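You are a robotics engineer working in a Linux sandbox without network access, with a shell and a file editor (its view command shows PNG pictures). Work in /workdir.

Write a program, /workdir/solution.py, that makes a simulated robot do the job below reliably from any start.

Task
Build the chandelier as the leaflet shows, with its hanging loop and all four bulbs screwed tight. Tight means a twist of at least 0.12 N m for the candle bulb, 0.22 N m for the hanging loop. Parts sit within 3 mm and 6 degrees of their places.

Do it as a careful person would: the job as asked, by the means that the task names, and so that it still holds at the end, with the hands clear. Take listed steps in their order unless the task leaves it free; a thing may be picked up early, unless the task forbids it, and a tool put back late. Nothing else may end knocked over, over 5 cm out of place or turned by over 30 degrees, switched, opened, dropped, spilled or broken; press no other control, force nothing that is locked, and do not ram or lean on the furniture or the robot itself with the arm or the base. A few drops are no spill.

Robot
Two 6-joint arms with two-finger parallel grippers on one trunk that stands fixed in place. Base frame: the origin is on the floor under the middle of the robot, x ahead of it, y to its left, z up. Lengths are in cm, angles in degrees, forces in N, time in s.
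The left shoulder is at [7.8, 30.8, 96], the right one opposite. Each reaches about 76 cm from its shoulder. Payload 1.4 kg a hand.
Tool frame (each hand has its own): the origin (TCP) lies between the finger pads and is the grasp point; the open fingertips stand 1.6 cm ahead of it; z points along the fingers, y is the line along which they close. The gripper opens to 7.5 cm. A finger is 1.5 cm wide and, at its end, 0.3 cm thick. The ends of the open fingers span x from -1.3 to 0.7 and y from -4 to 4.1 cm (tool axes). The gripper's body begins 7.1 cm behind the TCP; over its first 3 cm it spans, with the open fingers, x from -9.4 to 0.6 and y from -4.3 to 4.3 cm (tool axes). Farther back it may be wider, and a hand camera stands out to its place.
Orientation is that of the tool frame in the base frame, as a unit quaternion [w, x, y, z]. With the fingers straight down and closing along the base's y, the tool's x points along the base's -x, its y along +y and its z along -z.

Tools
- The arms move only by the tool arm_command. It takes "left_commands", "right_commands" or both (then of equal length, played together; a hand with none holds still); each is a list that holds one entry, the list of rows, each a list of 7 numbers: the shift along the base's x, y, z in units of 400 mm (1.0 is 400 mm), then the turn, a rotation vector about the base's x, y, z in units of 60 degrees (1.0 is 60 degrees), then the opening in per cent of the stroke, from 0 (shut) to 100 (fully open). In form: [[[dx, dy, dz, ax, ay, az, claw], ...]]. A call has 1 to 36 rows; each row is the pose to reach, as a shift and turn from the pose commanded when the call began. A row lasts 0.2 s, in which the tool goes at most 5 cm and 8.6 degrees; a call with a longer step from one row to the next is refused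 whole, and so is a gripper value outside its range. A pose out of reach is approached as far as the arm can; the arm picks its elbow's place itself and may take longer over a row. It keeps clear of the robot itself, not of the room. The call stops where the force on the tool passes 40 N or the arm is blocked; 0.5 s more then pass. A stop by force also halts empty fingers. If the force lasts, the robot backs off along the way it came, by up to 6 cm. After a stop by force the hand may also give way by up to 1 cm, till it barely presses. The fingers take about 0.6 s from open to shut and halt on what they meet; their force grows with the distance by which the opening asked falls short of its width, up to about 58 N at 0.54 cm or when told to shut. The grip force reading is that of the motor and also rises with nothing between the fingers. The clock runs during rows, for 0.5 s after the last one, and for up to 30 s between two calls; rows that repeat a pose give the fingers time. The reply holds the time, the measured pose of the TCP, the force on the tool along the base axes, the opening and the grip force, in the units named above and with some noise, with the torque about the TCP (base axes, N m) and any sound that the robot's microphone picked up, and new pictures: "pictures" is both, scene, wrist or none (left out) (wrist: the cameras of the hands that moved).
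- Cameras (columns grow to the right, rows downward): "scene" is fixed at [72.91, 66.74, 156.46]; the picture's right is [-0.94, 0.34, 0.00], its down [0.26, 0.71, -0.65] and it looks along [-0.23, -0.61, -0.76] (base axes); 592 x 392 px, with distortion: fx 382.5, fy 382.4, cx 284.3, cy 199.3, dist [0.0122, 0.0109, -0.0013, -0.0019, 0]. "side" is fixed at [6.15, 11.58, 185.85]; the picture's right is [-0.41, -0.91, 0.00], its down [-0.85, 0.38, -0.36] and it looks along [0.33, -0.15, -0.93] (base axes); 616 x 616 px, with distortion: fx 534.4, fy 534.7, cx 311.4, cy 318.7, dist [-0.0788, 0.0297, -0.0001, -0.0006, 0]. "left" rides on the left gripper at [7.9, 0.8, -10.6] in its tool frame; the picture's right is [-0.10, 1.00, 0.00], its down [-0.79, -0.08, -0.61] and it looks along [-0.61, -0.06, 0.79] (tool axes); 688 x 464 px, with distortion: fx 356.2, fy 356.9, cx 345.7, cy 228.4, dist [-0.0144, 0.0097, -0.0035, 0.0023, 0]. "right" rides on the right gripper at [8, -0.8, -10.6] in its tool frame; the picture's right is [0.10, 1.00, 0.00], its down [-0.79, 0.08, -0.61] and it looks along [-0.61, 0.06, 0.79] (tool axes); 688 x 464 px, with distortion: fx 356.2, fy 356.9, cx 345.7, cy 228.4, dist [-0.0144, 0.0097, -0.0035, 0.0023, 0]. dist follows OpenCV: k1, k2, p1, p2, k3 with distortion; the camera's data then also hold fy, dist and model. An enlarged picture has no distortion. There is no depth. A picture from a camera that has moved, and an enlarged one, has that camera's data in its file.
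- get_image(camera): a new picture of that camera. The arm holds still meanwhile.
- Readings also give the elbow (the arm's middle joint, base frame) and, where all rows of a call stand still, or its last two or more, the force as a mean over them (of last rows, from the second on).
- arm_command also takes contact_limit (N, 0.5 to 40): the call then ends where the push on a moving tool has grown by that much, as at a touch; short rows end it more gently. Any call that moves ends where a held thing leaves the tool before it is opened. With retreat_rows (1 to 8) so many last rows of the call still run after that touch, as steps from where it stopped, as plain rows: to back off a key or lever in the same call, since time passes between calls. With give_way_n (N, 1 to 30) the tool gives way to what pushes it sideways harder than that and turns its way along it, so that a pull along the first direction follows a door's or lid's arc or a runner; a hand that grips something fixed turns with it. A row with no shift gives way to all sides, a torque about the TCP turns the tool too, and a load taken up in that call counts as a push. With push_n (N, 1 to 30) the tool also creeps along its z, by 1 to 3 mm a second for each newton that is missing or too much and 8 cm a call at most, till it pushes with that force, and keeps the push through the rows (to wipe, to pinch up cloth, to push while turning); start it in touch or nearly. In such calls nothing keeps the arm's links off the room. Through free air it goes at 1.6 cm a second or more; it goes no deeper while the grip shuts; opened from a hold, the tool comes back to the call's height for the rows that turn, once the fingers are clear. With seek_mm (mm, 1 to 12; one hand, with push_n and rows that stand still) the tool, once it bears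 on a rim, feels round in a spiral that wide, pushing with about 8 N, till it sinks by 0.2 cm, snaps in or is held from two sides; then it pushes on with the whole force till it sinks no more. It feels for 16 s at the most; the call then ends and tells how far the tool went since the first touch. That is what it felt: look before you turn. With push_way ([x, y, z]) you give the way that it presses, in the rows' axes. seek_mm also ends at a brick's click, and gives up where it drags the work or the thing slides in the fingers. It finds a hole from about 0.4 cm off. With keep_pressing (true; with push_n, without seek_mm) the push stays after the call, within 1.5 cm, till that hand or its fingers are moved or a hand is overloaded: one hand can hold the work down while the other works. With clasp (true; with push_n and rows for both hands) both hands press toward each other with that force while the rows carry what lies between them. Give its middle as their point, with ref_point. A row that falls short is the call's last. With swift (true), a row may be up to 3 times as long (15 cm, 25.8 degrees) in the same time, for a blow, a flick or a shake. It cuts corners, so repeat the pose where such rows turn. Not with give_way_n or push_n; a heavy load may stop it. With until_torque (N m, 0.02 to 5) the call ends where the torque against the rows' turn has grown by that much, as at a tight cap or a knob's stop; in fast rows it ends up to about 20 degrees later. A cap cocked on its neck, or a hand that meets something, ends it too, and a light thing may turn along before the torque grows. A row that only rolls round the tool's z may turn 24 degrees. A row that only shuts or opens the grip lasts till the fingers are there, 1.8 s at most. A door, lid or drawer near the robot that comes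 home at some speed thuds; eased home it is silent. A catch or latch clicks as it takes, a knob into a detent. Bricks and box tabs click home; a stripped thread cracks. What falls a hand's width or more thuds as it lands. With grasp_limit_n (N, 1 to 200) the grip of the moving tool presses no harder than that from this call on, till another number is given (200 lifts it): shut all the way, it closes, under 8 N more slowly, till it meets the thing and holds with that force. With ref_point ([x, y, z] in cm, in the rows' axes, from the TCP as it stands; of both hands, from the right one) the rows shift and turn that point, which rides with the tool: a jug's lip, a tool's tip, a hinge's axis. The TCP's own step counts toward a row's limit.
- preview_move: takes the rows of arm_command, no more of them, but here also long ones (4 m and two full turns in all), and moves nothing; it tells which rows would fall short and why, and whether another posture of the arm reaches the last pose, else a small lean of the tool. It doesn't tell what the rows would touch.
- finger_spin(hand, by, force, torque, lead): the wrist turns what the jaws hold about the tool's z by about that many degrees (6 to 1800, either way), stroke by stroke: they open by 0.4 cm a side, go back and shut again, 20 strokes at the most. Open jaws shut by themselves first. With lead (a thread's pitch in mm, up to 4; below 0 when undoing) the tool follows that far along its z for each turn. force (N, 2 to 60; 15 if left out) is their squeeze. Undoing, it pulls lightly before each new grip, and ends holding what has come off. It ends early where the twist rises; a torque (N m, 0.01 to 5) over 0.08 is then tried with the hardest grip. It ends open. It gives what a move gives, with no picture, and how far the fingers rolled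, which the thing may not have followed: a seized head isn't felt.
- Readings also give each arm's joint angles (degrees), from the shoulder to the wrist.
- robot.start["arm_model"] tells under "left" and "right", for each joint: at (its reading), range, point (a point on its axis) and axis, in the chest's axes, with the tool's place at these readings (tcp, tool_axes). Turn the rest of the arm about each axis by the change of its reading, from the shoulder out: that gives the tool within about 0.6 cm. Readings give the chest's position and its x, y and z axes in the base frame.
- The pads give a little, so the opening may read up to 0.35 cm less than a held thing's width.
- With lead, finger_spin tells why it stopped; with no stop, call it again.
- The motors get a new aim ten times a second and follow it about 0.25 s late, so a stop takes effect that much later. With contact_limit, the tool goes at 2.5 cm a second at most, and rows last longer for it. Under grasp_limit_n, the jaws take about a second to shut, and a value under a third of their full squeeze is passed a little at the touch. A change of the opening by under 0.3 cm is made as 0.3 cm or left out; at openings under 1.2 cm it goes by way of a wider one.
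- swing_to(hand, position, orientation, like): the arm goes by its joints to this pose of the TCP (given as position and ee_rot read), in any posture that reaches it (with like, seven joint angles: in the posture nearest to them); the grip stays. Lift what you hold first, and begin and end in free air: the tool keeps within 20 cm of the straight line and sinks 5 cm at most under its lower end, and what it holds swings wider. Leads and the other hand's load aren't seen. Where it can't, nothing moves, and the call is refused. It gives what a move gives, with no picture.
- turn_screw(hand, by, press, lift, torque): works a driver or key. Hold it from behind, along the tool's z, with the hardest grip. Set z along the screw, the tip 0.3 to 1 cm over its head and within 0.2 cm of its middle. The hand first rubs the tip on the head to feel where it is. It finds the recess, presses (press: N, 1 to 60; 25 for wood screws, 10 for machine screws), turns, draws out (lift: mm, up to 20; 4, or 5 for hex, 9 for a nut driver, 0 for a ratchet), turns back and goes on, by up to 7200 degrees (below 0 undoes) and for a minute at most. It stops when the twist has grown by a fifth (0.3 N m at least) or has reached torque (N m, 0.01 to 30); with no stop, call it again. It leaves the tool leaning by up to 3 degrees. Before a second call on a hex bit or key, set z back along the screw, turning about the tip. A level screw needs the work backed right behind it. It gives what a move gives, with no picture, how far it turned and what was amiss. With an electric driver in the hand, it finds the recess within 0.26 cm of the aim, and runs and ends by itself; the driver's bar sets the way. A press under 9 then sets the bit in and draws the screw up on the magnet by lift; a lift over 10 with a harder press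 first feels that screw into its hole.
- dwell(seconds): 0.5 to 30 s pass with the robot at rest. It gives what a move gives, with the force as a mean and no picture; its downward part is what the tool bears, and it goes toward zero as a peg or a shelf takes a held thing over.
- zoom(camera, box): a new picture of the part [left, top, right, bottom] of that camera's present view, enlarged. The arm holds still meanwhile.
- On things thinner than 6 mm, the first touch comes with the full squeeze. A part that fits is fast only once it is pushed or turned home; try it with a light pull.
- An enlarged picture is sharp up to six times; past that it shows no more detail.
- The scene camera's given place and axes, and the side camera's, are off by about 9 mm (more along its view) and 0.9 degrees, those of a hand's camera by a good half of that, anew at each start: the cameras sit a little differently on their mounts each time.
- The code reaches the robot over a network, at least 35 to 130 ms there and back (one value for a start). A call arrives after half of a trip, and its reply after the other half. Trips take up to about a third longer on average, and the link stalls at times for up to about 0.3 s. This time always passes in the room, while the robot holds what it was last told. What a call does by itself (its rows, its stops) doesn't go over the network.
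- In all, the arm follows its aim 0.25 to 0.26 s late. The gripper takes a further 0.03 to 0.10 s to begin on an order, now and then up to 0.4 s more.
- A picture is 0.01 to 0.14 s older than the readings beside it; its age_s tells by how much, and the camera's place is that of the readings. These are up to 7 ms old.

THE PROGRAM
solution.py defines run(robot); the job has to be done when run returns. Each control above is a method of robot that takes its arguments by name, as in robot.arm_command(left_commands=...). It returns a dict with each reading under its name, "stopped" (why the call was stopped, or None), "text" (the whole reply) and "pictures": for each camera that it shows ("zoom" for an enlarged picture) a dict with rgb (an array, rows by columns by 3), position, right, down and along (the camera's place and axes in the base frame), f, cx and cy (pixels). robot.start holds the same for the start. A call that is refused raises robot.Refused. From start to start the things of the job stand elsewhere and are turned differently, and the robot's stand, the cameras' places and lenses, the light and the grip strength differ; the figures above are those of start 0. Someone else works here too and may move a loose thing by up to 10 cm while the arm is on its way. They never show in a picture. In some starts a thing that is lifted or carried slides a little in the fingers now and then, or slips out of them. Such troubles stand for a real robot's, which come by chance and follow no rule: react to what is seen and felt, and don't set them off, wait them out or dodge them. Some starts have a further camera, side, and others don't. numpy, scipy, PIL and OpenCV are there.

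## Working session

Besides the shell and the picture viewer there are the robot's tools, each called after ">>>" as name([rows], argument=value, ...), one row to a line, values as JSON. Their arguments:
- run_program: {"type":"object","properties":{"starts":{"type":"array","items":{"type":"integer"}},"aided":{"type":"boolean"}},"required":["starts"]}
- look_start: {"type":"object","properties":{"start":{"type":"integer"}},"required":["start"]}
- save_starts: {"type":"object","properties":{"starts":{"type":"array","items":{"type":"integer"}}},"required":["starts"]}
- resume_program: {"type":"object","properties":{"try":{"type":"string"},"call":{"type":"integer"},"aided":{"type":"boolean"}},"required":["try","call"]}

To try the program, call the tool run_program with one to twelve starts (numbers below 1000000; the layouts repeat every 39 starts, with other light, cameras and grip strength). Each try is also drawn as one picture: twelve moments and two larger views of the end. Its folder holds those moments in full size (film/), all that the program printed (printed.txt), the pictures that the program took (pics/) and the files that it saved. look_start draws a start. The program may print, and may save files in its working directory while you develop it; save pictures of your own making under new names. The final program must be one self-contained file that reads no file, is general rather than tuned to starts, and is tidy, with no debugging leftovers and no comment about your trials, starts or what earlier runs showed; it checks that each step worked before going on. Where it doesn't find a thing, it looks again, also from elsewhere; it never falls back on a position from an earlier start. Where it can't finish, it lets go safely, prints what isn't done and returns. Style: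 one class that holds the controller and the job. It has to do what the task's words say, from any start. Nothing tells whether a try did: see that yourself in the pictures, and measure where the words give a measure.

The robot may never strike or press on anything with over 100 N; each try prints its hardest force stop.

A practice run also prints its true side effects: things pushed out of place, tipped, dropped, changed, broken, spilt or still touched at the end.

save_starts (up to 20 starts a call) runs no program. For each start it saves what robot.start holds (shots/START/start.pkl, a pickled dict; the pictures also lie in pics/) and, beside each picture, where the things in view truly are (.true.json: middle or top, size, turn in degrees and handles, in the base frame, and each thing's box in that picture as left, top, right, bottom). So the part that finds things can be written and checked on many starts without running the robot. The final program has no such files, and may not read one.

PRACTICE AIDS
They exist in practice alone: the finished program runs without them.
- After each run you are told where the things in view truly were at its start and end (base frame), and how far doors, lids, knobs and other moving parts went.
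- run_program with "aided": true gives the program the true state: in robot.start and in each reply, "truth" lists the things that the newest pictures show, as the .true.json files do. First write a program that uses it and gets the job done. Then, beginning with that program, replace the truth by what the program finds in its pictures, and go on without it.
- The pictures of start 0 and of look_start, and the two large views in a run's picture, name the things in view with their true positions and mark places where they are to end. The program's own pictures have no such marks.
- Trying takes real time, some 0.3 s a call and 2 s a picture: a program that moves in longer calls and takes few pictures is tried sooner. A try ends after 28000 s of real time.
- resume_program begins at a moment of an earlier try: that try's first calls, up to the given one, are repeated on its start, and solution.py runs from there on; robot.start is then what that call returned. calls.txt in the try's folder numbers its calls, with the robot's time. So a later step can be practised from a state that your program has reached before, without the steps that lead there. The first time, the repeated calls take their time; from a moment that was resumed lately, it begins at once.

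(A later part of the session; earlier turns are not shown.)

```bash
cd /workdir; cat src/h_control.py src/k_skills.py
```

```text
# ---------------------------------------------------------------- the job

SURVEY = np.array([(9, 13, 99, 52, 51, 105), (-8, 26, 89, 74, 36, 70), (-23, 29, 73, 77, 51, 99), (-21, 29, 65, 71, 78, 109),
                   (21, 41, 40, 77, 101, 107), (26, 34, 63, 52, 92, -80), (32, -2, 122, 53, 141, -85),
                   (74, 0, 116, 79, 129, -74), (8, -24, 131, 58, 130, -103), (-21, 12, 85, 67, 112, -50)], float)
MARGIN, FLIGHT, HOVER = 2.4, 8.5, 2.0
TIPPING = 7.0
# A sweep into a seat at four moments: the share of the tipping, the way ahead and the depth (cm), and the push (N).
SWEEP = ((1.0, 1.0, 0.0, 0.0), (-0.2, 0.1, 0.05, 0.0), (0.2, 0.3, 0.6, 0.7), (0.3, 1.8, 1.0, 0.0))
NO_FORCE = np.zeros(3)


class Setback(Exception):
    """A step has not worked and has to be planned anew."""


class Builder:
    """Controls the two arms and builds the chandelier with them."""

    def __init__(self, robot):
        self.robot, self.state = robot, dict(robot.start)
        self.random = np.random.default_rng(0)
        self.arms = {hand: Record(errors=ERROR_MEAN.copy(), aimed=self.read(hand), sides=np.zeros(6), play=0.0,
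                                  opening=self.state[hand + "_opening"], item=None, held=None, source=None,
                                  parked=False, clear=0.0, trunk=trunk_for(hand),
                                  lens=view_of(robot.start["pictures"][hand]))
                     for hand in SIDE}
        self.table = Record(near=0.0, right=-56.0, left=56.0, top=TABLE + 14)
        self.things, self.hub, self.site, self.steps = [], None, None, leaflet_steps()
        self.setbacks, self.seats_in_doubt = 0, False

    # ------------------------------------------------------------ moving

    def call(self, control, **arguments):
        reply = getattr(self.robot, control)(**arguments)
        self.state.update({name: value for name, value in reply.items() if name != "pictures"})
        return reply

    def read(self, hand):
        w, x, y, z = self.state[hand + "_ee_rot"]
        return pose(self.state[hand + "_position"], Rotation.from_quat([x, y, z, w]).as_matrix())

    def joints(self, hand):
        return joints_for(hand, self.read(hand))

    def tool(self, hand):
        return true_tool(hand, self.joints(hand), self.arms[hand].errors, self.arms[hand].play)

    def send(self, hand, tools, **options):
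        """Command a list of poses, one a row. Returns why the arm was stopped, if it was."""
        arm = self.arms[hand]
        arm.parked = False
        for first in range(0, len(tools), 36):
            part = tools[first:first + 36]
            rows = [[*(gap(tool, arm.aimed) / ([40] * 3 + [60] * 3)).tolist(), 100 * float(arm.opening) / STROKE] for tool in part]
            stopped = self.call("arm_command", **{hand + "_commands": [rows]}, **options)["stopped"]
            arm.aimed = self.read(hand) if stopped or "seek_mm" in options else part[-1]
            if arm.item:
                arm.item.frame = self.tool(hand) @ arm.held
            if stopped:
                return stopped
        return None

    def follow(self, hand, path, force=None, stride=4.7, hold=0, **options):
        """Take the joints along a path, in free air or with the held thing's tip exerting a force (N)."""
        arm, path = self.arms[hand], np.array(path)
        start = last = self.joints(hand)
        sides = []
        for joints in path:
            moving = np.abs(joints - last) > 0.04
            arm.sides, last = np.where(moving, np.sign(joints - last), arm.sides), np.where(moving, joints, last)
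            sides.append(arm.sides)
        loads = [(np.zeros(3), NO_FORCE if force is None else force)]
        if arm.item:
            sort = arm.item.kind
            loads = [(carry(arm.held, sort.tip), loads[0][1]), (carry(arm.held, sort.shape.middle), sort.weight * Z)]
        tools = [arm.aimed]
        for tool in links(hand, joint_commands(hand, path, np.array(sides), loads))[3]:
            step = gap(tool, tools[-1])
            count = int(max(length(step[:3]) / stride, length(step[3:]) / 8.3)) + 1
            tools += [nudge(tools[-1], step * (k + 1) / count) for k in range(count)]
        stopped = self.send(hand, tools[1:] + tools[-1:] * hold, **options)
        slews = np.r_[start[0], path[:-2, 0] if not stopped else (), self.joints(hand)[0]]
        for change in np.diff(slews):
            arm.play = float(np.clip(arm.play + change / arm.errors[14], -1, 1))
        if stopped and not options:
            raise Setback(f"the {hand} arm was stopped: {stopped}")
        if force is None:
            miss = gap(self.read(hand), links(hand, path[-1])[3])
            arm.aimed = nudge(arm.aimed, 0.35 * miss / max(1, length(miss[:3])))
        return stopped

    def readings(self, hand, tools):
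        """Joint readings for true tool poses that are passed in this order."""
        arm = self.arms[hand]
        change = readings_for(hand, tools[-1], arm.errors, arm.play)[0] - self.joints(hand)[0]
        return readings_for(hand, tools, arm.errors, np.sign(change) if abs(change) > 0.1 else arm.play)

    def glide(self, hand, goal, pace=1.5, **how):
        """Move the tool straight to a pose, by the pace (cm) a row, and ease it in there."""
        start = self.tool(hand)
        step = gap(goal, start)
        count = int(max(length(step[:3]) / pace, length(step[3:]) / 6)) + 1
        shares = np.r_[1:count, count - np.array([0.45, 0.12, 0])] / count
        path = self.readings(hand, np.array([nudge(start, step * share) for share in shares]))
        if joint_room(path).min() < min(-1.5, joint_room(self.joints(hand)) - 0.5):
            raise Setback(f"the {hand} arm cannot reach its aim")
        return self.follow(hand, path, **how)

    def rise(self, hand, height):
        """Lift the tool straight by the height, or as far as the arm reaches."""
        tools = np.array([raised(self.tool(hand), lift) for lift in np.linspace(height, 0, 12)[:-1]])
        reachable = joint_room(readings_for(hand, tools, self.arms[hand].errors)) > 0
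        if reachable.any():
            self.glide(hand, tools[reachable.argmax()])

    def draw_back(self, hand):
        """Rise again to the height from which the hand has come down."""
        height = self.arms[hand].clear - self.tool(hand)[2, 3]
        if height > 0.6:
            self.rise(hand, height)

    def grip(self, hand, opening, squeeze=200):
        self.arms[hand].opening = min(opening, STROKE)
        self.send(hand, [self.arms[hand].aimed], grasp_limit_n=squeeze)
        return self.state[hand + "_opening"]

    def travel(self, hand, goal, opening=None):
        """Take an arm round everything to a pose or posture, with the other arm at rest."""
        arm = self.arms[hand]
        if goal is not PARK:
            self.park(OTHER[hand])
        start = self.joints(hand)
        goal = goal if np.ndim(goal) == 1 else self.readings(hand, goal[None])[0]
        now = self.state[hand + "_opening"]
        opening = arm.opening if opening is None else min(opening, STROKE)
        balls = [hand_balls(now)] + ([hand_balls(opening)[:-len(BODY_BALLS)]] if abs(opening - now) > 0.5 and not arm.item else [])
        if arm.item:
            skin = carry(arm.held, arm.item.shape.skin)
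            balls[1:] = [np.c_[skin, np.full(len(skin), 0.2)]]
        balls, obstacles, ends = np.vstack(balls), self.others(arm.item), np.array([start, goal])
        at_ends, places = self.rooms(hand, ends, balls, obstacles), links(hand, ends)[3][:, :3, 3]
        margins = np.r_[FLIGHT, np.full(at_ends.shape[1] - 1, MARGIN)]

        def free(joints, care):
            """The room that is needed grows with the distance from either end, and a load stays over the table."""
            tcp = links(hand, joints)[3][:, :3, 3]
            away = np.linalg.norm(tcp[:, None] - places, axis=2)[..., None]
            needed = np.minimum(at_ends, 0.7 * at_ends) - 0.1 + margins * care ** 2 * away / 20
            over_table = tcp[:, 0] > min(self.table.near + 5, places[:, 0].min() - 3) if arm.item else True
            return (self.rooms(hand, joints, balls, obstacles) > np.minimum(needed.min(1), care * margins)).all(1) & over_table

        for care in (1.0, 0.7, 0.4):
            way = find_way(hand, start, goal, functools.partial(free, care=care), self.random)
            if way:
                break
        else:
            raise Setback(f"there is no free way for the {hand} arm")
        path = np.vstack([joint_steps(hand, one, other, 1.0) for one, other in zip([start] + way, way)])
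        chosen = [0]
        while chosen[-1] < len(path) - 1:
            chosen.append(min(chosen[-1] + int(np.clip(min(chosen[-1] + 2, len(path) - chosen[-1]) / 2, 1, 4)), len(path) - 1))
        arm.opening, arm.clear = opening, 0.0
        self.follow(hand, path[chosen])
        arm.clear = self.tool(hand)[2, 3]

    def park(self, hand):
        if not self.arms[hand].parked:
            self.travel(hand, PARK)
            self.arms[hand].parked = True
    # ------------------------------------------------------------ handling

    def close_on(self, plan):
        """Go to a thing, see that it is still there, and close the fingers on it."""
        hand, item, arm = plan.hand, plan.item, self.arms[plan.hand]
        before = item.frame
        self.travel(hand, raised(before @ plan.grasp, hover_over(item)), plan.opening)
        if not self.sight_loose(hand, item):
            raise Setback(f"the {item.kind.name} is not where it was")
        if is_round(item.kind, item.frame):
            item.frame = pose(item.frame[:3, 3], before[:3, :3])
        change = gap(item.frame @ plan.grasp, before @ plan.grasp)
        if length(change[:3]) > 1.2 or length(change[3:]) > 8:
            raise Setback(f"the {item.kind.name} has moved")
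        goal = item.frame @ plan.grasp
        self.glide(hand, raised(goal, 1.5))
        self.glide(hand, goal, 0.5)
        miss = gap(self.tool(hand), goal)
        if length(miss[:2]) > 0.25 or miss[2] > 0.25:
            self.glide(hand, goal, 0.5)
        if self.tool(hand)[2, 3] > goal[2, 3] + 0.6:
            raise Setback(f"the fingers do not get down beside the {item.kind.name}")
        held = inverse(self.tool(hand)) @ item.frame
        if abs(self.grip(hand, 0.0, item.kind.squeeze) - grasps_of(item.kind).width + 0.1) > 0.45:
            self.grip(hand, plan.opening)
            raise Setback(f"the fingers have missed the {item.kind.name}")
        arm.item, arm.held = item, pose(-Y * carry(held, item.kind.grips[0][0])[1]) @ held

    def take(self, plan):
        """Pick a part up, and note how to put it back."""
        hand, item, place = plan.hand, plan.item, plan.item.seat
        self.close_on(plan)
        self.arms[hand].source = Record(hand=hand, item=item, grasp=plan.grasp, opening=plan.opening, goal=item.frame,
                                        holder=item.holder, seat=place, yaw=0.0, drop=0.0)
        item.holder = item.seat = None
        height = item.frame[2, 3] + hover_over(item) + 3.0 * (item.kind is ARM)
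        if place:
            place.part, place.done = None, False
            self.rock(hand, raised(item.frame, place.mouth + 0.4), NO_FORCE)
        self.rise(hand, height - item.frame[2, 3])

    def let_go(self, hand, widest=STROKE):
        """Open the fingers a little and rise clear of the thing."""
        arm = self.arms[hand]
        item, arm.item = arm.item, None
        self.grip(hand, min(widest, girth(item.kind, item.frame) + 1.2))
        self.rise(hand, hover_over(item))

    def set_down(self, plan):
        """Carry the held part to its goal on the table or in a holder."""
        hand, item = plan.hand, plan.item
        self.travel(hand, raised(plan.goal @ plan.grasp, 4.0))
        self.sight_held(hand, [self.look(hand)])
        goal = self.tool_for(hand, plan.goal)
        self.glide(hand, raised(goal, 2.0 if plan.holder else 0.6))
        if plan.holder:
            self.rock(hand, plan.goal)
        else:
            self.glide(hand, raised(goal, -0.15), 0.25, force=-0.8 * Z)
        item.frame, item.holder = plan.goal, plan.holder
        try:
            self.let_go(hand, plan.opening)
        finally:
            item.frame = plan.goal
        self.sight_loose(hand, item)

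    def tool_for(self, hand, frame):
        """The tool's pose that puts the held thing at a pose; a round one may be turned about its own axis."""
        arm = self.arms[hand]
        tool = frame @ inverse(arm.held)
        if arm.item.kind is ARM or arm.item.kind.period and not is_upright(frame):
            return tool
        now = self.tool(hand) @ arm.held
        return pose(frame[:3, 3], swing(now[:3, 2], frame[:3, 2]) @ now[:3, :3]) @ inverse(arm.held)

    def slide_hub(self, plan):
        """Slide the hub over the table with the hand taking about half of its weight."""
        hand, arm = plan.hand, self.arms[plan.hand]
        self.close_on(plan)
        goal = plan.goal @ inverse(arm.held)
        pull = 6 * Z + 2 * unit(gap(goal, self.tool(hand))[:3] * (1, 1, 0))
        try:
            self.follow(hand, [self.joints(hand)], 6 * Z, 0.6)
            for _ in range(3):
                self.glide(hand, goal, 1.0, force=pull, stride=1.2)
                miss = gap(goal, self.tool(hand))[:3] * (1, 1, 0)
                if length(miss) < 0.7:
                    break
                pull = 6 * Z + pull * (1, 1, 0) * 0.6 + np.minimum(1.5 * length(miss), 3) * unit(miss)
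        finally:
            arm.item = None
            self.hub.frame = pose(np.r_[self.hub.frame[:2, 3], TABLE], turn(Z * heading(self.hub.frame[:3, 0])))
            self.follow(hand, [self.joints(hand)], NO_FORCE, 0.6)
            self.grip(hand, 4.0)
        self.rise(hand, 6.0)
        self.find_chandelier()

    def aim_at(self, hand, place):
        """Look at the held part and its seat together. Returns the seat's pose as this hand sees it."""
        item, base = self.arms[hand].item, self.base_of(place)
        mouth = carry(raised(self.seat_pose(place), place.mouth), place.kind.tip)
        views = [self.look(hand), self.look(hand, (mouth + middle_of(item)) / 2, 6.5 if place.kind is ARM else 5.0)]
        if not self.sight_held(hand, views):
            raise Setback(f"the {item.kind.name} does not sit in the hand as it should")
        frame = self.sight_base(views, base, mouth)
        if frame is None:
            self.seats_in_doubt = True
            raise Setback(f"the seat of the {item.kind.name} is not where it was")
        return pose((frame @ place.frame)[:3, 3], turn(Z * heading(frame[:3, 0])) @ place.frame[:3, :3])

    def tipped(self, hand, frame, lean, shift):
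        """The tool's pose that puts the held part at a pose, leant about its tip by a vector (degrees) and shifted."""
        tip = carry(frame, self.arms[hand].item.kind.tip)
        return pose(tip + shift, turn(np.cross(Z, lean))) @ pose(-tip) @ self.tool_for(hand, frame)

    def tip_from(self, hand, frame):
        """How far the held part's tip is from where it would be with the part at a pose."""
        item = self.arms[hand].item
        return carry(item.frame, item.kind.tip) - carry(frame, item.kind.tip)

    def feel_in(self, hand, place, attempt):
        """Tip the held part, set it on the mouth of its seat short of the middle, and sweep it on while righting it.

        Its low edge dips in and so leads it to the middle. Returns the seat's pose if the part has sunk in."""
        sort = place.kind
        mouth = raised(self.aim_at(hand, place), place.mouth)
        outward = unit((mouth[:3, 3] - foot(hand)) * (1, 1, 0))
        ways = about(2, np.arange(45, 360, 90)) @ mouth[:3, 0] if sort is ARM else about(2, np.arange(0, 360, 45)) @ outward
        leans = ways * (TIPPING if sort.peg else -TIPPING)
        tools = np.array([self.tipped(hand, mouth, lean, 0.5 * Z) for lean in leans])
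        costs = self.stand_costs(hand, tools, [0], grasps_of(sort).width, self.others(self.arms[hand].item), -0.5)
        best = (costs + 3 * np.abs(ways @ outward) + attempt * self.random.uniform(0, 2, len(ways))).argmin()
        way, lean = ways[best], leans[best]
        self.glide(hand, self.tipped(hand, mouth, lean, Z - 0.25 * way), 0.6)
        mouth = raised(self.aim_at(hand, place), place.mouth)
        for _ in range(3):
            self.glide(hand, self.tipped(hand, mouth, lean, 0.5 * Z - 0.25 * way), 0.3)
            self.glide(hand, self.tipped(hand, mouth, lean, -0.2 * Z - 0.25 * way), 0.2, force=-1.2 * Z)
            touch = self.tip_from(hand, mouth)
            if abs(touch @ np.cross(Z, way)) < 0.15 and abs(touch @ way + 0.25) < 0.2:
                break
        leant, ahead, depth, push = (np.interp(range(16), (0, 5, 12, 15), values) for values in SWEEP)
        tools = np.array([self.tipped(hand, mouth, a * lean, b * way - c * Z) for a, b, c in zip(leant, ahead, depth)])
        self.follow(hand, self.readings(hand, tools), push[:, None] * way - 1.2 * Z)
        end = self.tip_from(hand, mouth)
        if end[2] < -0.45 and length(end[:2]) < 0.45:
            return pose(end * (1, 1, 0) - place.mouth * Z) @ mouth
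        return None

    def rock(self, hand, frame, force=-2.5 * Z):
        """Take the held part up or down to a pose, rocking it less and less so that it does not bind."""
        height = self.tip_from(hand, frame)[2]
        shares = np.linspace(1, 0, 20)
        leans = about(2, 1080 * shares) @ X * 2.0 * np.minimum(2 * shares, 1)[:, None]
        tools = [self.tipped(hand, frame, lean, height * max(2 * share - 1, 0) * Z) for lean, share in zip(leans, shares)]
        self.follow(hand, self.readings(hand, np.array(tools)), force)

    def lower(self, hand, place, goal):
        """Take a part that has entered its seat on down to a pose. Returns whether it may be let go there."""
        if not place.twist and place.kind is not ARM:
            self.glide(hand, self.tool_for(hand, goal), 0.8, force=-0.5 * Z)
        for _ in range(2):
            if self.tip_from(hand, goal)[2] > 0.4:
                self.rock(hand, goal)
        miss = self.tip_from(hand, goal)
        return miss[2] < 0.6 and length(miss[:2]) < 0.6 if place.kind is ARM else miss[2] < 0.6 + place.mouth / 2

    def insert(self, plan):
        """Bring the held part to its seat and let it go there."""
        hand, place, item = plan.hand, plan.seat, plan.item
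        turned = pose(axes=turn(Z * plan.yaw))
        self.travel(hand, raised(self.seat_pose(place) @ turned @ plan.grasp, place.mouth + HOVER))
        for attempt in range(5):
            frame = self.feel_in(hand, place, attempt)
            if frame is not None and self.lower(hand, place, raised(frame, plan.drop)):
                break
            self.draw_back(hand)
        else:
            raise Setback(f"the {place.kind.name} does not go onto its seat")
        axes = frame[:3, :3] if place.kind is ARM else turn(Z * heading(item.frame[:3, 0]))
        self.follow(hand, [self.joints(hand)], -0.5 * Z, 0.3)
        try:
            self.let_go(hand)
        finally:
            item.frame = pose(self.seat_pose(place)[:3, 3] + plan.drop * bool(place.twist) * Z, axes)
            item.seat, place.part = place, item

    def twist(self, hand):
        """The torque (N m) with which the wrist's last joint is held back in a clockwise turn."""
        axes = self.read(hand)[:3, :3]
        force, torque = np.array(self.state[hand + "_force"]), np.array(self.state[hand + "_torque"])
        return float((torque + np.cross(axes @ HAND / 100, force)) @ -axes[:, 2])

    def screw(self, item):
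        """Turn a part that stands on its thread, stroke by stroke. Returns whether it has got tight."""
        place, (point, ahead, width) = item.seat, item.kind.grips[0]
        plan = self.choose_strokes(item.kind, item.frame, self.others(item))
        if np.isinf(plan.cost):
            raise Setback(f"no hand can turn the {item.kind.name}")
        hand, arm = plan.hand, self.arms[plan.hand]

        def tools(first, last, sink=0.0):
            yaws = np.linspace(first, last, int(abs(last - first) / 6.5) + 2)
            axes = aim(yaws, plan.tilt)
            places = carry(item.frame, point) - ahead * axes[..., 2] - np.linspace(0, sink, len(yaws))[:, None] * Z
            return readings_for(hand, poses(places, axes), arm.errors)

        yaw, turned, firm = plan.entry, 0.0, 0
        self.travel(hand, raised(true_tool(hand, tools(yaw, yaw)[0], arm.errors), 4.5), plan.opening)
        if self.height_of(self.look(hand), item) is None and self.setbacks < 2:
            raise Setback(f"the {item.kind.name} does not show on its thread")
        self.glide(hand, true_tool(hand, tools(yaw, yaw)[0], arm.errors), 0.8)
        floor = self.seat_pose(place)[2, 3]
        for _ in range(40):
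            start = plan.high
            if item.kind.period:
                askew = (start - heading(item.frame[:3, 0])) % 180
                start -= askew - 20 if 20 < askew < min(160, plan.high - plan.low - 20) else 0
            end = max(plan.low, start - 190) if item.kind.period else plan.low
            self.follow(hand, tools(yaw, start))
            sink = min((start - end) / 360 * PITCH, max(item.frame[2, 3] - floor, 0))
            try:
                if self.grip(hand, 0.0, 12 + 75 * place.twist) < width - 0.8:
                    raise Setback(f"the fingers have missed the {item.kind.name}")
                stopped = self.follow(hand, tools(start, end, sink), -12 * place.twist * Z, until_torque=0.05 + 1.2 * place.twist)
                twist = self.twist(hand) / np.cos(np.radians(plan.tilt))
                yaw = start - (start - heading(-self.tool(hand)[:3, 0] * (1, 1, 0)) + 20) % 360 + 20
                if stopped:
                    self.follow(hand, [self.joints(hand)], NO_FORCE)
            finally:
                self.grip(hand, plan.opening)
            item.frame = raised(spun(item.frame, item.frame[:3, 3], yaw - start), -sink * (start - yaw) / (start - end))
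            turned += start - yaw
            firm = firm + 1 + (twist > 0.12 + 1.5 * place.twist) if stopped and twist > 0.1 + place.twist else 0
            if firm > 1 or turned > 2000:
                break
        self.follow(hand, tools(yaw, plan.entry))
        self.rise(hand, 5.5)
        return firm > 1
```

```bash
cd /workdir; cat src/i_look.py src/l_job.py
```

```text
    # ------------------------------------------------------------ looking

    def look(self, hand, at=None, half=5.0):
        """A view by a hand's camera: the whole picture, or an enlarged one that spans half (cm) round a point."""
        arm = self.arms[hand]
        if at is None:
            picture = self.call("get_image", camera=hand)["pictures"][hand]
        else:
            lens = arm.lens
            lens.frame = camera_pose(hand, self.joints(hand), arm.errors, arm.play)
            pixel, depth = project(lens, at)
            span = lens.size * min(half * lens.f / depth / lens.size[1], 0.5)
            pixel = np.clip(pixel, span, lens.size - span)
            picture = self.call("zoom", camera=hand, box=[round(v) for v in np.r_[pixel - span, pixel + span]])["pictures"]["zoom"]
        view = view_of(picture)
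        view.hand, view.play, view.opening = hand, arm.play, self.state[hand + "_opening"]
        view.joints, view.mount = joints_for(hand, view.frame @ inverse(MOUNT[hand])), nudge(MOUNT[hand], arm.errors[15:])
        view.frame = camera_pose(hand, view.joints, arm.errors, arm.play)
        block_view(view, self.things)
        return view

    def look_at(self, point, distance=30.0, hands=SIDE):
        """Take a camera to some place from which it sees a point from about this distance, and look."""
        choices = []
        for hand in hands:
            axes = aim(self.random.uniform(-180, 180, 300), self.random.uniform(-25, 55, 300))
            rays = axes @ unit([-0.31, 0, 0.95]) * distance * self.random.uniform(0.8, 1.3, (300, 1))
            tools = poses(point - rays - axes @ MOUNT[hand][:3, 3], axes)
            costs = self.stand_costs(hand, tools, [0], self.arms[hand].opening, self.things, 2.0)
            costs += 6 * np.abs(unit(rays)[:, 2] + 0.88) + self.random.uniform(0, 1, 300) + self.arms[hand].parked
            choices.append((costs.min(), hand, tools[costs.argmin()]))
        cost, hand, tool = min(choices, key=lambda choice: choice[0])
        if np.isinf(cost):
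            return None
        self.travel(hand, tool)
        return self.look(hand)

    def missing(self, sorts=AT_START):
        """The kinds of which not all are known."""
        return [sort for sort in sorts if sum(item.kind is sort for item in self.things) < sort.count]

    def search(self, views, sorts, least, centres=None, fallen=False):
        """Add the missing things of these kinds that the views show."""
        wanted = [(sort, rest) for sort in self.missing(sorts) for rest in sort.rests + sort.fallen * fallen]
        if centres is None:
            centres = list(itertools.product(np.arange(22, 80, TILE), np.arange(-64, 70, TILE)))
        for item in discover(views, self.things, wanted, centres, least) if wanted else ():
            if self.missing([item.kind]):
                self.things.append(item)

    def comb(self, sorts, near, fallen=False):
        """Look all over the table, beginning near a point, till no thing of these kinds is missing."""
        xs = np.arange(self.table.near + 9, 75, 18)
        spots = [np.array([x, y, TABLE]) for x in xs for y in np.linspace(self.table.right + 10, self.table.left - 10, 6)]
        views = []
        for spot in [np.r_[near[:2], TABLE]] * 2 + sorted(spots, key=lambda spot: length(spot - near)):
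            view = self.look_at(spot) if self.missing(sorts) else None
            if view:
                views = views[-1:] + [view]
                self.search([view], sorts, 0.48, fallen=fallen)
                self.search(views, sorts, 0.4, [spot], fallen)
        return not self.missing(sorts)

    def survey(self):
        """Look over the table with both hands: this finds the things and tells the errors of the arms."""
        views, errors = [], {hand: arm.errors for hand, arm in self.arms.items()}
        covariance = {hand: np.diag(ERROR_SPREAD ** 2) for hand in SIDE}
        for hand, posture in itertools.product(SIDE, SURVEY):
            self.travel(hand, posture, 0.0)
            view = self.look(hand)
            slopes = camera_slopes(view, errors[hand])[1]
            register(view, self.things, slopes @ covariance[hand] @ slopes.T + np.diag((3 * SLACK) ** 2))
            views.append(view)
            for stage in range(2):
                trace(view, self.things, 7)
                covariance = adjust(views, self.things, errors)
                rate(views, self.things)
                self.things = [item for item in self.things if item.rating > 0.33]
                if not stage:
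                    self.search([view], AT_START, 0.48)
            view.maps.clear()
            self.arms[hand].errors = errors[hand]
        for play in (5, 0):
            for view in views:
                trace(view, self.things, play)
            adjust(views, self.things, errors)
            for item in self.things if play else ():
                polish(views_of(views, item), item)
        for hand in SIDE:
            self.arms[hand].errors = errors[hand]
        rate(views, self.things)
        self.things = [item for item in self.things if item.rating > 0.33]
        self.search(views, AT_START, 0.36)
        self.things += find_leaflet(views, self.things)
        for view in views:
            block_view(view, self.things)
        self.table = table_bounds(views)
        self.comb(AT_START, np.array([40.0, 0.0, TABLE]))
        for full in [item for item in self.things if item.kind is FULL_RACK]:
            rack = thing(RACK, full.frame)
            self.things = [item for item in self.things if item is not full] + [rack]
            self.things += [thing(ARM, rack.frame @ place, rack) for place in RACK_PLACES]
        self.hub = next((item for item in self.things if item.kind is HUB), None)
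        return True

    def forget(self, item):
        self.things = [other for other in self.things if other is not item]

    def sight_loose(self, hand, item):
        """Look at a loose thing from where the hand is and bring its place up to date. Returns whether it is there."""
        view, before = self.look(hand), item.frame
        share = outline(view, item.shape, before, item).share
        polish([view], item, (1.0, 1.0, 0.1, 0.3, 0.3, 10.0), play=1.0)
        if item.rating > 0.4 and item.sightings > min(0.25, 0.6 * share):
            return True
        item.frame = before
        if item.seat:
            self.seats_in_doubt = True
            return False
        self.forget(item)
        centres = [middle_of(item)[:2] + TILE * np.array(tile) for tile in itertools.product((-0.5, 0.5), repeat=2)]
        self.search([view], [item.kind], 0.42, centres, True)
        self.comb([item.kind], middle_of(item), True)
        return False

    def sight_held(self, hand, views):
        """Measure in some views how the hand holds its thing. Returns whether they show it."""
        arm = self.arms[hand]
        grip = np.array(arm.item.kind.grips[0][0], float)
        pivot = carry(arm.held, grip)
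        inner = [Record(**{**vars(view), "frame": view.mount}) for view in views]
        for view in inner:
            block_view(view, [])
        for angles, play in (((0, -7, 7), 0.6), ((-40, -28, -16, 0, 16, 28, 40), 1.5)):
            starts = [pose(pivot, turn(Y * angle)) @ pose(-pivot) @ arm.held for angle in angles]
            held, rating, _ = best_fit(inner, arm.item.shape, starts, IN_HAND, pivot=grip, play=play)
            if rating > 0.3:
                arm.held, arm.item.frame = held, self.tool(hand) @ held
                return True
        return False

    def group(self, base=None):
        """A base with all that sits on it; for the hub, the whole chandelier."""
        base = base or self.hub
        return [base] + [item for item in self.things if item.seat and (base is self.hub or self.base_of(item.seat) is base)]

    def base_of(self, place):
        return place.base.part if place.base else self.hub

    def sight_base(self, views, base, point, turns=(0,), play=0.8):
        """Measure in some views where the hub or an arm stands, most closely near a point.

        Returns its pose as these views have it, or None if they show that it is not there."""
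        group, back = self.group(base), inverse(base.frame)
        whole = union(*[moved(item.shape, back @ item.frame) for item in group])
        for view in views:
            block_view(view, [item for item in self.things if not any(item is member for member in group)])
        frame, pivot, share = base.frame, carry(back, point), outline(views[0], whole, base.frame).share
        if share > 0.12:
            starts = [spun(frame, point, angle) for angle in turns]
            frame, rating, _ = best_fit(views, whole, starts, (0.6, 0.6, 0.15, 0.3, 0.3, 2.0), COARSE[2:] + FINE[3:],
                                        pivot=pivot, play=play * (share > 0.25))
            if rating < (0.33 if share > 0.5 or len(turns) > 1 else 0.14):
                return None
            level = pose(np.r_[carry(frame, pivot)[:2], point[2]], turn(Z * heading(frame[:3, 0]))) @ pose(-pivot)
            for item in group if rating > 0.33 else ():
                item.frame = level @ back @ item.frame
        for view in views:
            block_view(view, self.things)
        return fit(views, base.shape, frame, (0.06, 0.06, 0.04, 0.05, 0.05, 0.3), FINE[3:], base, pivot)

    def find_chandelier(self):
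        """Look for the chandelier where it has got to, and then for each of its arms."""
        for play in (3.0, 6.0, 11.0, 11.0):
            view = self.look_at(self.hub.frame[:3, 3] + 4 * Z, 34)
            if view and self.sight_base([view], self.hub, self.hub.frame[:3, 3], np.arange(-45, 45, 5), play) is not None:
                for place in (place for place in self.steps[0] if place.part):
                    self.sight_base([view], place.part, middle_of(place.part))
                return
        raise Setback("the chandelier is not where it stood")

    def height_of(self, view, item):
        """How far above its seat a view shows a part; None if it does not show it there."""
        place, base = item.seat, self.base_of(item.seat)
        item.seat = None
        frame = self.sight_base([view], base, middle_of(item))
        item.seat = place
        if frame is None:
            return None
        seated = pose((frame @ place.frame)[:3, 3], item.frame[:3, :3])
        starts = [raised(seated, lift) for lift in np.arange(0, min(place.mouth, 5.0), 0.5)]
        spread = (0.06, 0.06, 0.5, 1.0, 1.0, 2.0 if place.kind is ARM else 15.0)
        found, rating, share = best_fit([view], item.shape, starts, spread, FINE, item, pivot=np.zeros(3))
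        if rating < 0.3 or share < 0.15:
            return None
        axes = turn(Z * heading(found[:3, 0]))
        item.frame = pose(self.seat_pose(place)[:3, 3] + found[:3, 3] - seated[:3, 3], axes)
        return found[2, 3] - seated[2, 3]

    def inspect(self, item, expected=0.0):
        """How far above its seat a part is. Unless the first look shows what is expected, more are taken."""
        heights = []
        for attempt in range(4):
            hand = min(SIDE, key=lambda hand: self.arms[hand].parked)
            view = self.look_at(middle_of(item), 24) if attempt else self.look(hand)
            height = self.height_of(view, item) if view else None
            heights += [] if height is None else [height]
            if len(heights) > 1 or heights and abs(heights[0] - expected) < 0.2:
                return min(heights, key=lambda height: abs(height - expected))
            if attempt == 1 and not heights:
                self.find_chandelier()
        return heights[0] if heights else None
    # ------------------------------------------------------------ the steps

    def set_aside(self, item, places, site, reserved=()):
        plan = self.choose_spot(item, places, site, reserved)
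        if np.isinf(plan.cost):
            raise Setback(f"no hand can move the {item.kind.name}")
        self.take(plan)
        self.set_down(plan)

    def in_the_way(self, site, lane):
        """The loose parts that lie where the chandelier is to stand or pass, or that it would put out of reach."""
        whole, found = self.built(site), []
        for step in self.steps[1:]:
            then = self.built(site, step[0].kind)
            for item in (item for item in self.things if item.kind is step[0].kind):
                touches = max(overlap(item, other) for other in then + whole[:5] + lane) > -1.0
                if not touches and length(middle_of(item) - site[:3, 3]) < 28:
                    rest = [other for other in self.others(item) if other is not self.hub and other.kind is not ARM]
                    touches = self.ease(item, rest + then) > self.ease(item, rest) + 3.5
                if touches:
                    found.append((item, step))
        return found

    def make_room(self):
        """One move toward a hub that stands at its site with nothing in the way. Returns whether all is ready."""
        if not self.comb([HUB, ARM], np.array([35.0, 0.0, TABLE])):
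            raise Setback("the hub or an arm is not to be found")
        self.hub = next(item for item in self.things if item.kind is HUB)
        site = self.site = self.site if self.site and self.site.start is self.hub.frame else self.choose_site()
        if np.isinf(site.cost):
            raise Setback("there is no room to build the chandelier")
        count = 0 if site.stays else int(length(site.frame[:3, 3] - self.hub.frame[:3, 3]) / 2) + 2
        lane = [thing(HUB, pose(place)) for place in np.linspace(self.hub.frame[:3, 3], site.frame[:3, 3], count)[1:]]
        blocking = self.in_the_way(site.frame, lane)
        if blocking:
            costs = [self.ease(item, self.others(item)) + self.setbacks * self.random.uniform(0, 4) for item, _ in blocking]
            self.set_aside(*blocking[int(np.argmin(costs))], site.frame, lane)
        elif not site.stays:
            self.slide_hub(self.choose_slide(site.frame))
        return site.stays and not blocking

    def loose(self, sort):
        return [item for item in self.things if item.kind is sort and not item.seat]

    def mount(self, step):
        """One move toward a finished step: fetch a part and fit it, or see a fitted one home. Returns whether all is done.

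        An arm that no hand can turn far enough for its seat gets there by way of another seat."""
        sort = step[0].kind
        if self.seats_in_doubt:
            self.find_chandelier()
            self.seats_in_doubt = False
        if all(place.done or not place.part for place in step):
            if not self.loose(sort) and not self.comb([sort], self.hub.frame[:3, 3], True):
                raise Setback(f"the next {sort.name} is not to be found")
            empty, fitted = [place for place in step if not place.part], [place.part for place in step if place.part]
            plan = self.choose(self.loose(sort), empty)
            if sort is ARM and fitted and plan.cost > 10 + 3 * self.setbacks:
                plan = min(plan, self.choose(fitted, empty), key=lambda plan: plan.cost)
            if np.isinf(plan.cost):
                self.set_aside(plan.item, [plan.seat], self.hub.frame)
                return False
            self.take(plan)
            self.insert(plan)
            plan.seat.effort = plan.cost + 3
        self.finish(next(place for place in step if place.part and not place.done))
        return all(place.done for place in step)

    def finish(self, place):
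        """See that the part on a seat is there and home, and screw it tight if it has a thread."""
        item, name = place.part, place.kind.name
        height = self.inspect(item, item.frame[2, 3] - self.seat_pose(place)[2, 3])
        if height is None:
            self.forget(item)
            if self.comb([item.kind], middle_of(item), True):
                place.part = None
                raise Setback(f"the {name} has fallen off its seat")
            self.things.append(item)
        self.draw_back(min(SIDE, key=lambda hand: self.arms[hand].parked))
        place.tries += 1
        if place.twist:
            tight = self.screw(item)
            height = self.inspect(item)
            if not tight and (height or 0) > 0.5:
                item.seat = place.part = None
            if not tight or (height or 0) > 0.3 and place.tries < 2:
                raise Setback(f"the {name} is not tight on its seat")
        elif (height or 0) > 0.15 + 0.1 * place.tries and np.isfinite(self.ease(item, self.others(item))):
            item.seat = place.part = None
            raise Setback(f"the {name} has stuck above its place")
        place.done = True

    def recover(self):
        """Get the hands empty and clear: a held part goes back to where it was, and one that has fallen is looked for."""
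        for hand, arm in self.arms.items():
            item = arm.item
            if item and self.grip(hand, 0.0, item.kind.squeeze) < 0.4:
                arm.item = None
                self.forget(item)
            self.draw_back(hand)
            if arm.item:
                (self.insert if arm.source.seat else self.set_down)(arm.source)
            elif item:
                self.comb([item.kind], middle_of(item), True)

    def persist(self, move, moves):
        """Repeat a move till it tells that its work is done, recovering from setbacks. Returns whether it has got there."""
        for _ in range(moves):
            try:
                self.recover()
                done, self.setbacks = move(), 0
                if done:
                    return True
            except Setback as trouble:
                print(f"Setback: {trouble}.")
                self.setbacks += 1
                if self.setbacks > 6:
                    break
        return False

    def leave(self):
        """Put down what is still held and take the hands away."""
        self.recover()
        for hand in SIDE:
            self.park(hand)
        return True

    def build(self):
        going = self.hub or self.persist(self.survey, 3)
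        going = going and (any(place.part for place in self.steps[0]) or self.persist(self.make_room, 24))
        for step in self.steps:
            going = going and (all(place.done for place in step) or self.persist(functools.partial(self.mount, step), 20))
        self.setbacks = 0
        self.persist(self.leave, 4)
        undone = [place.kind.name for step in self.steps for place in step if not place.done]
        print(f"Not fitted: {', '.join(undone)}." if undone else "The chandelier is built.")


def run(robot):
    Builder(robot).build()
```

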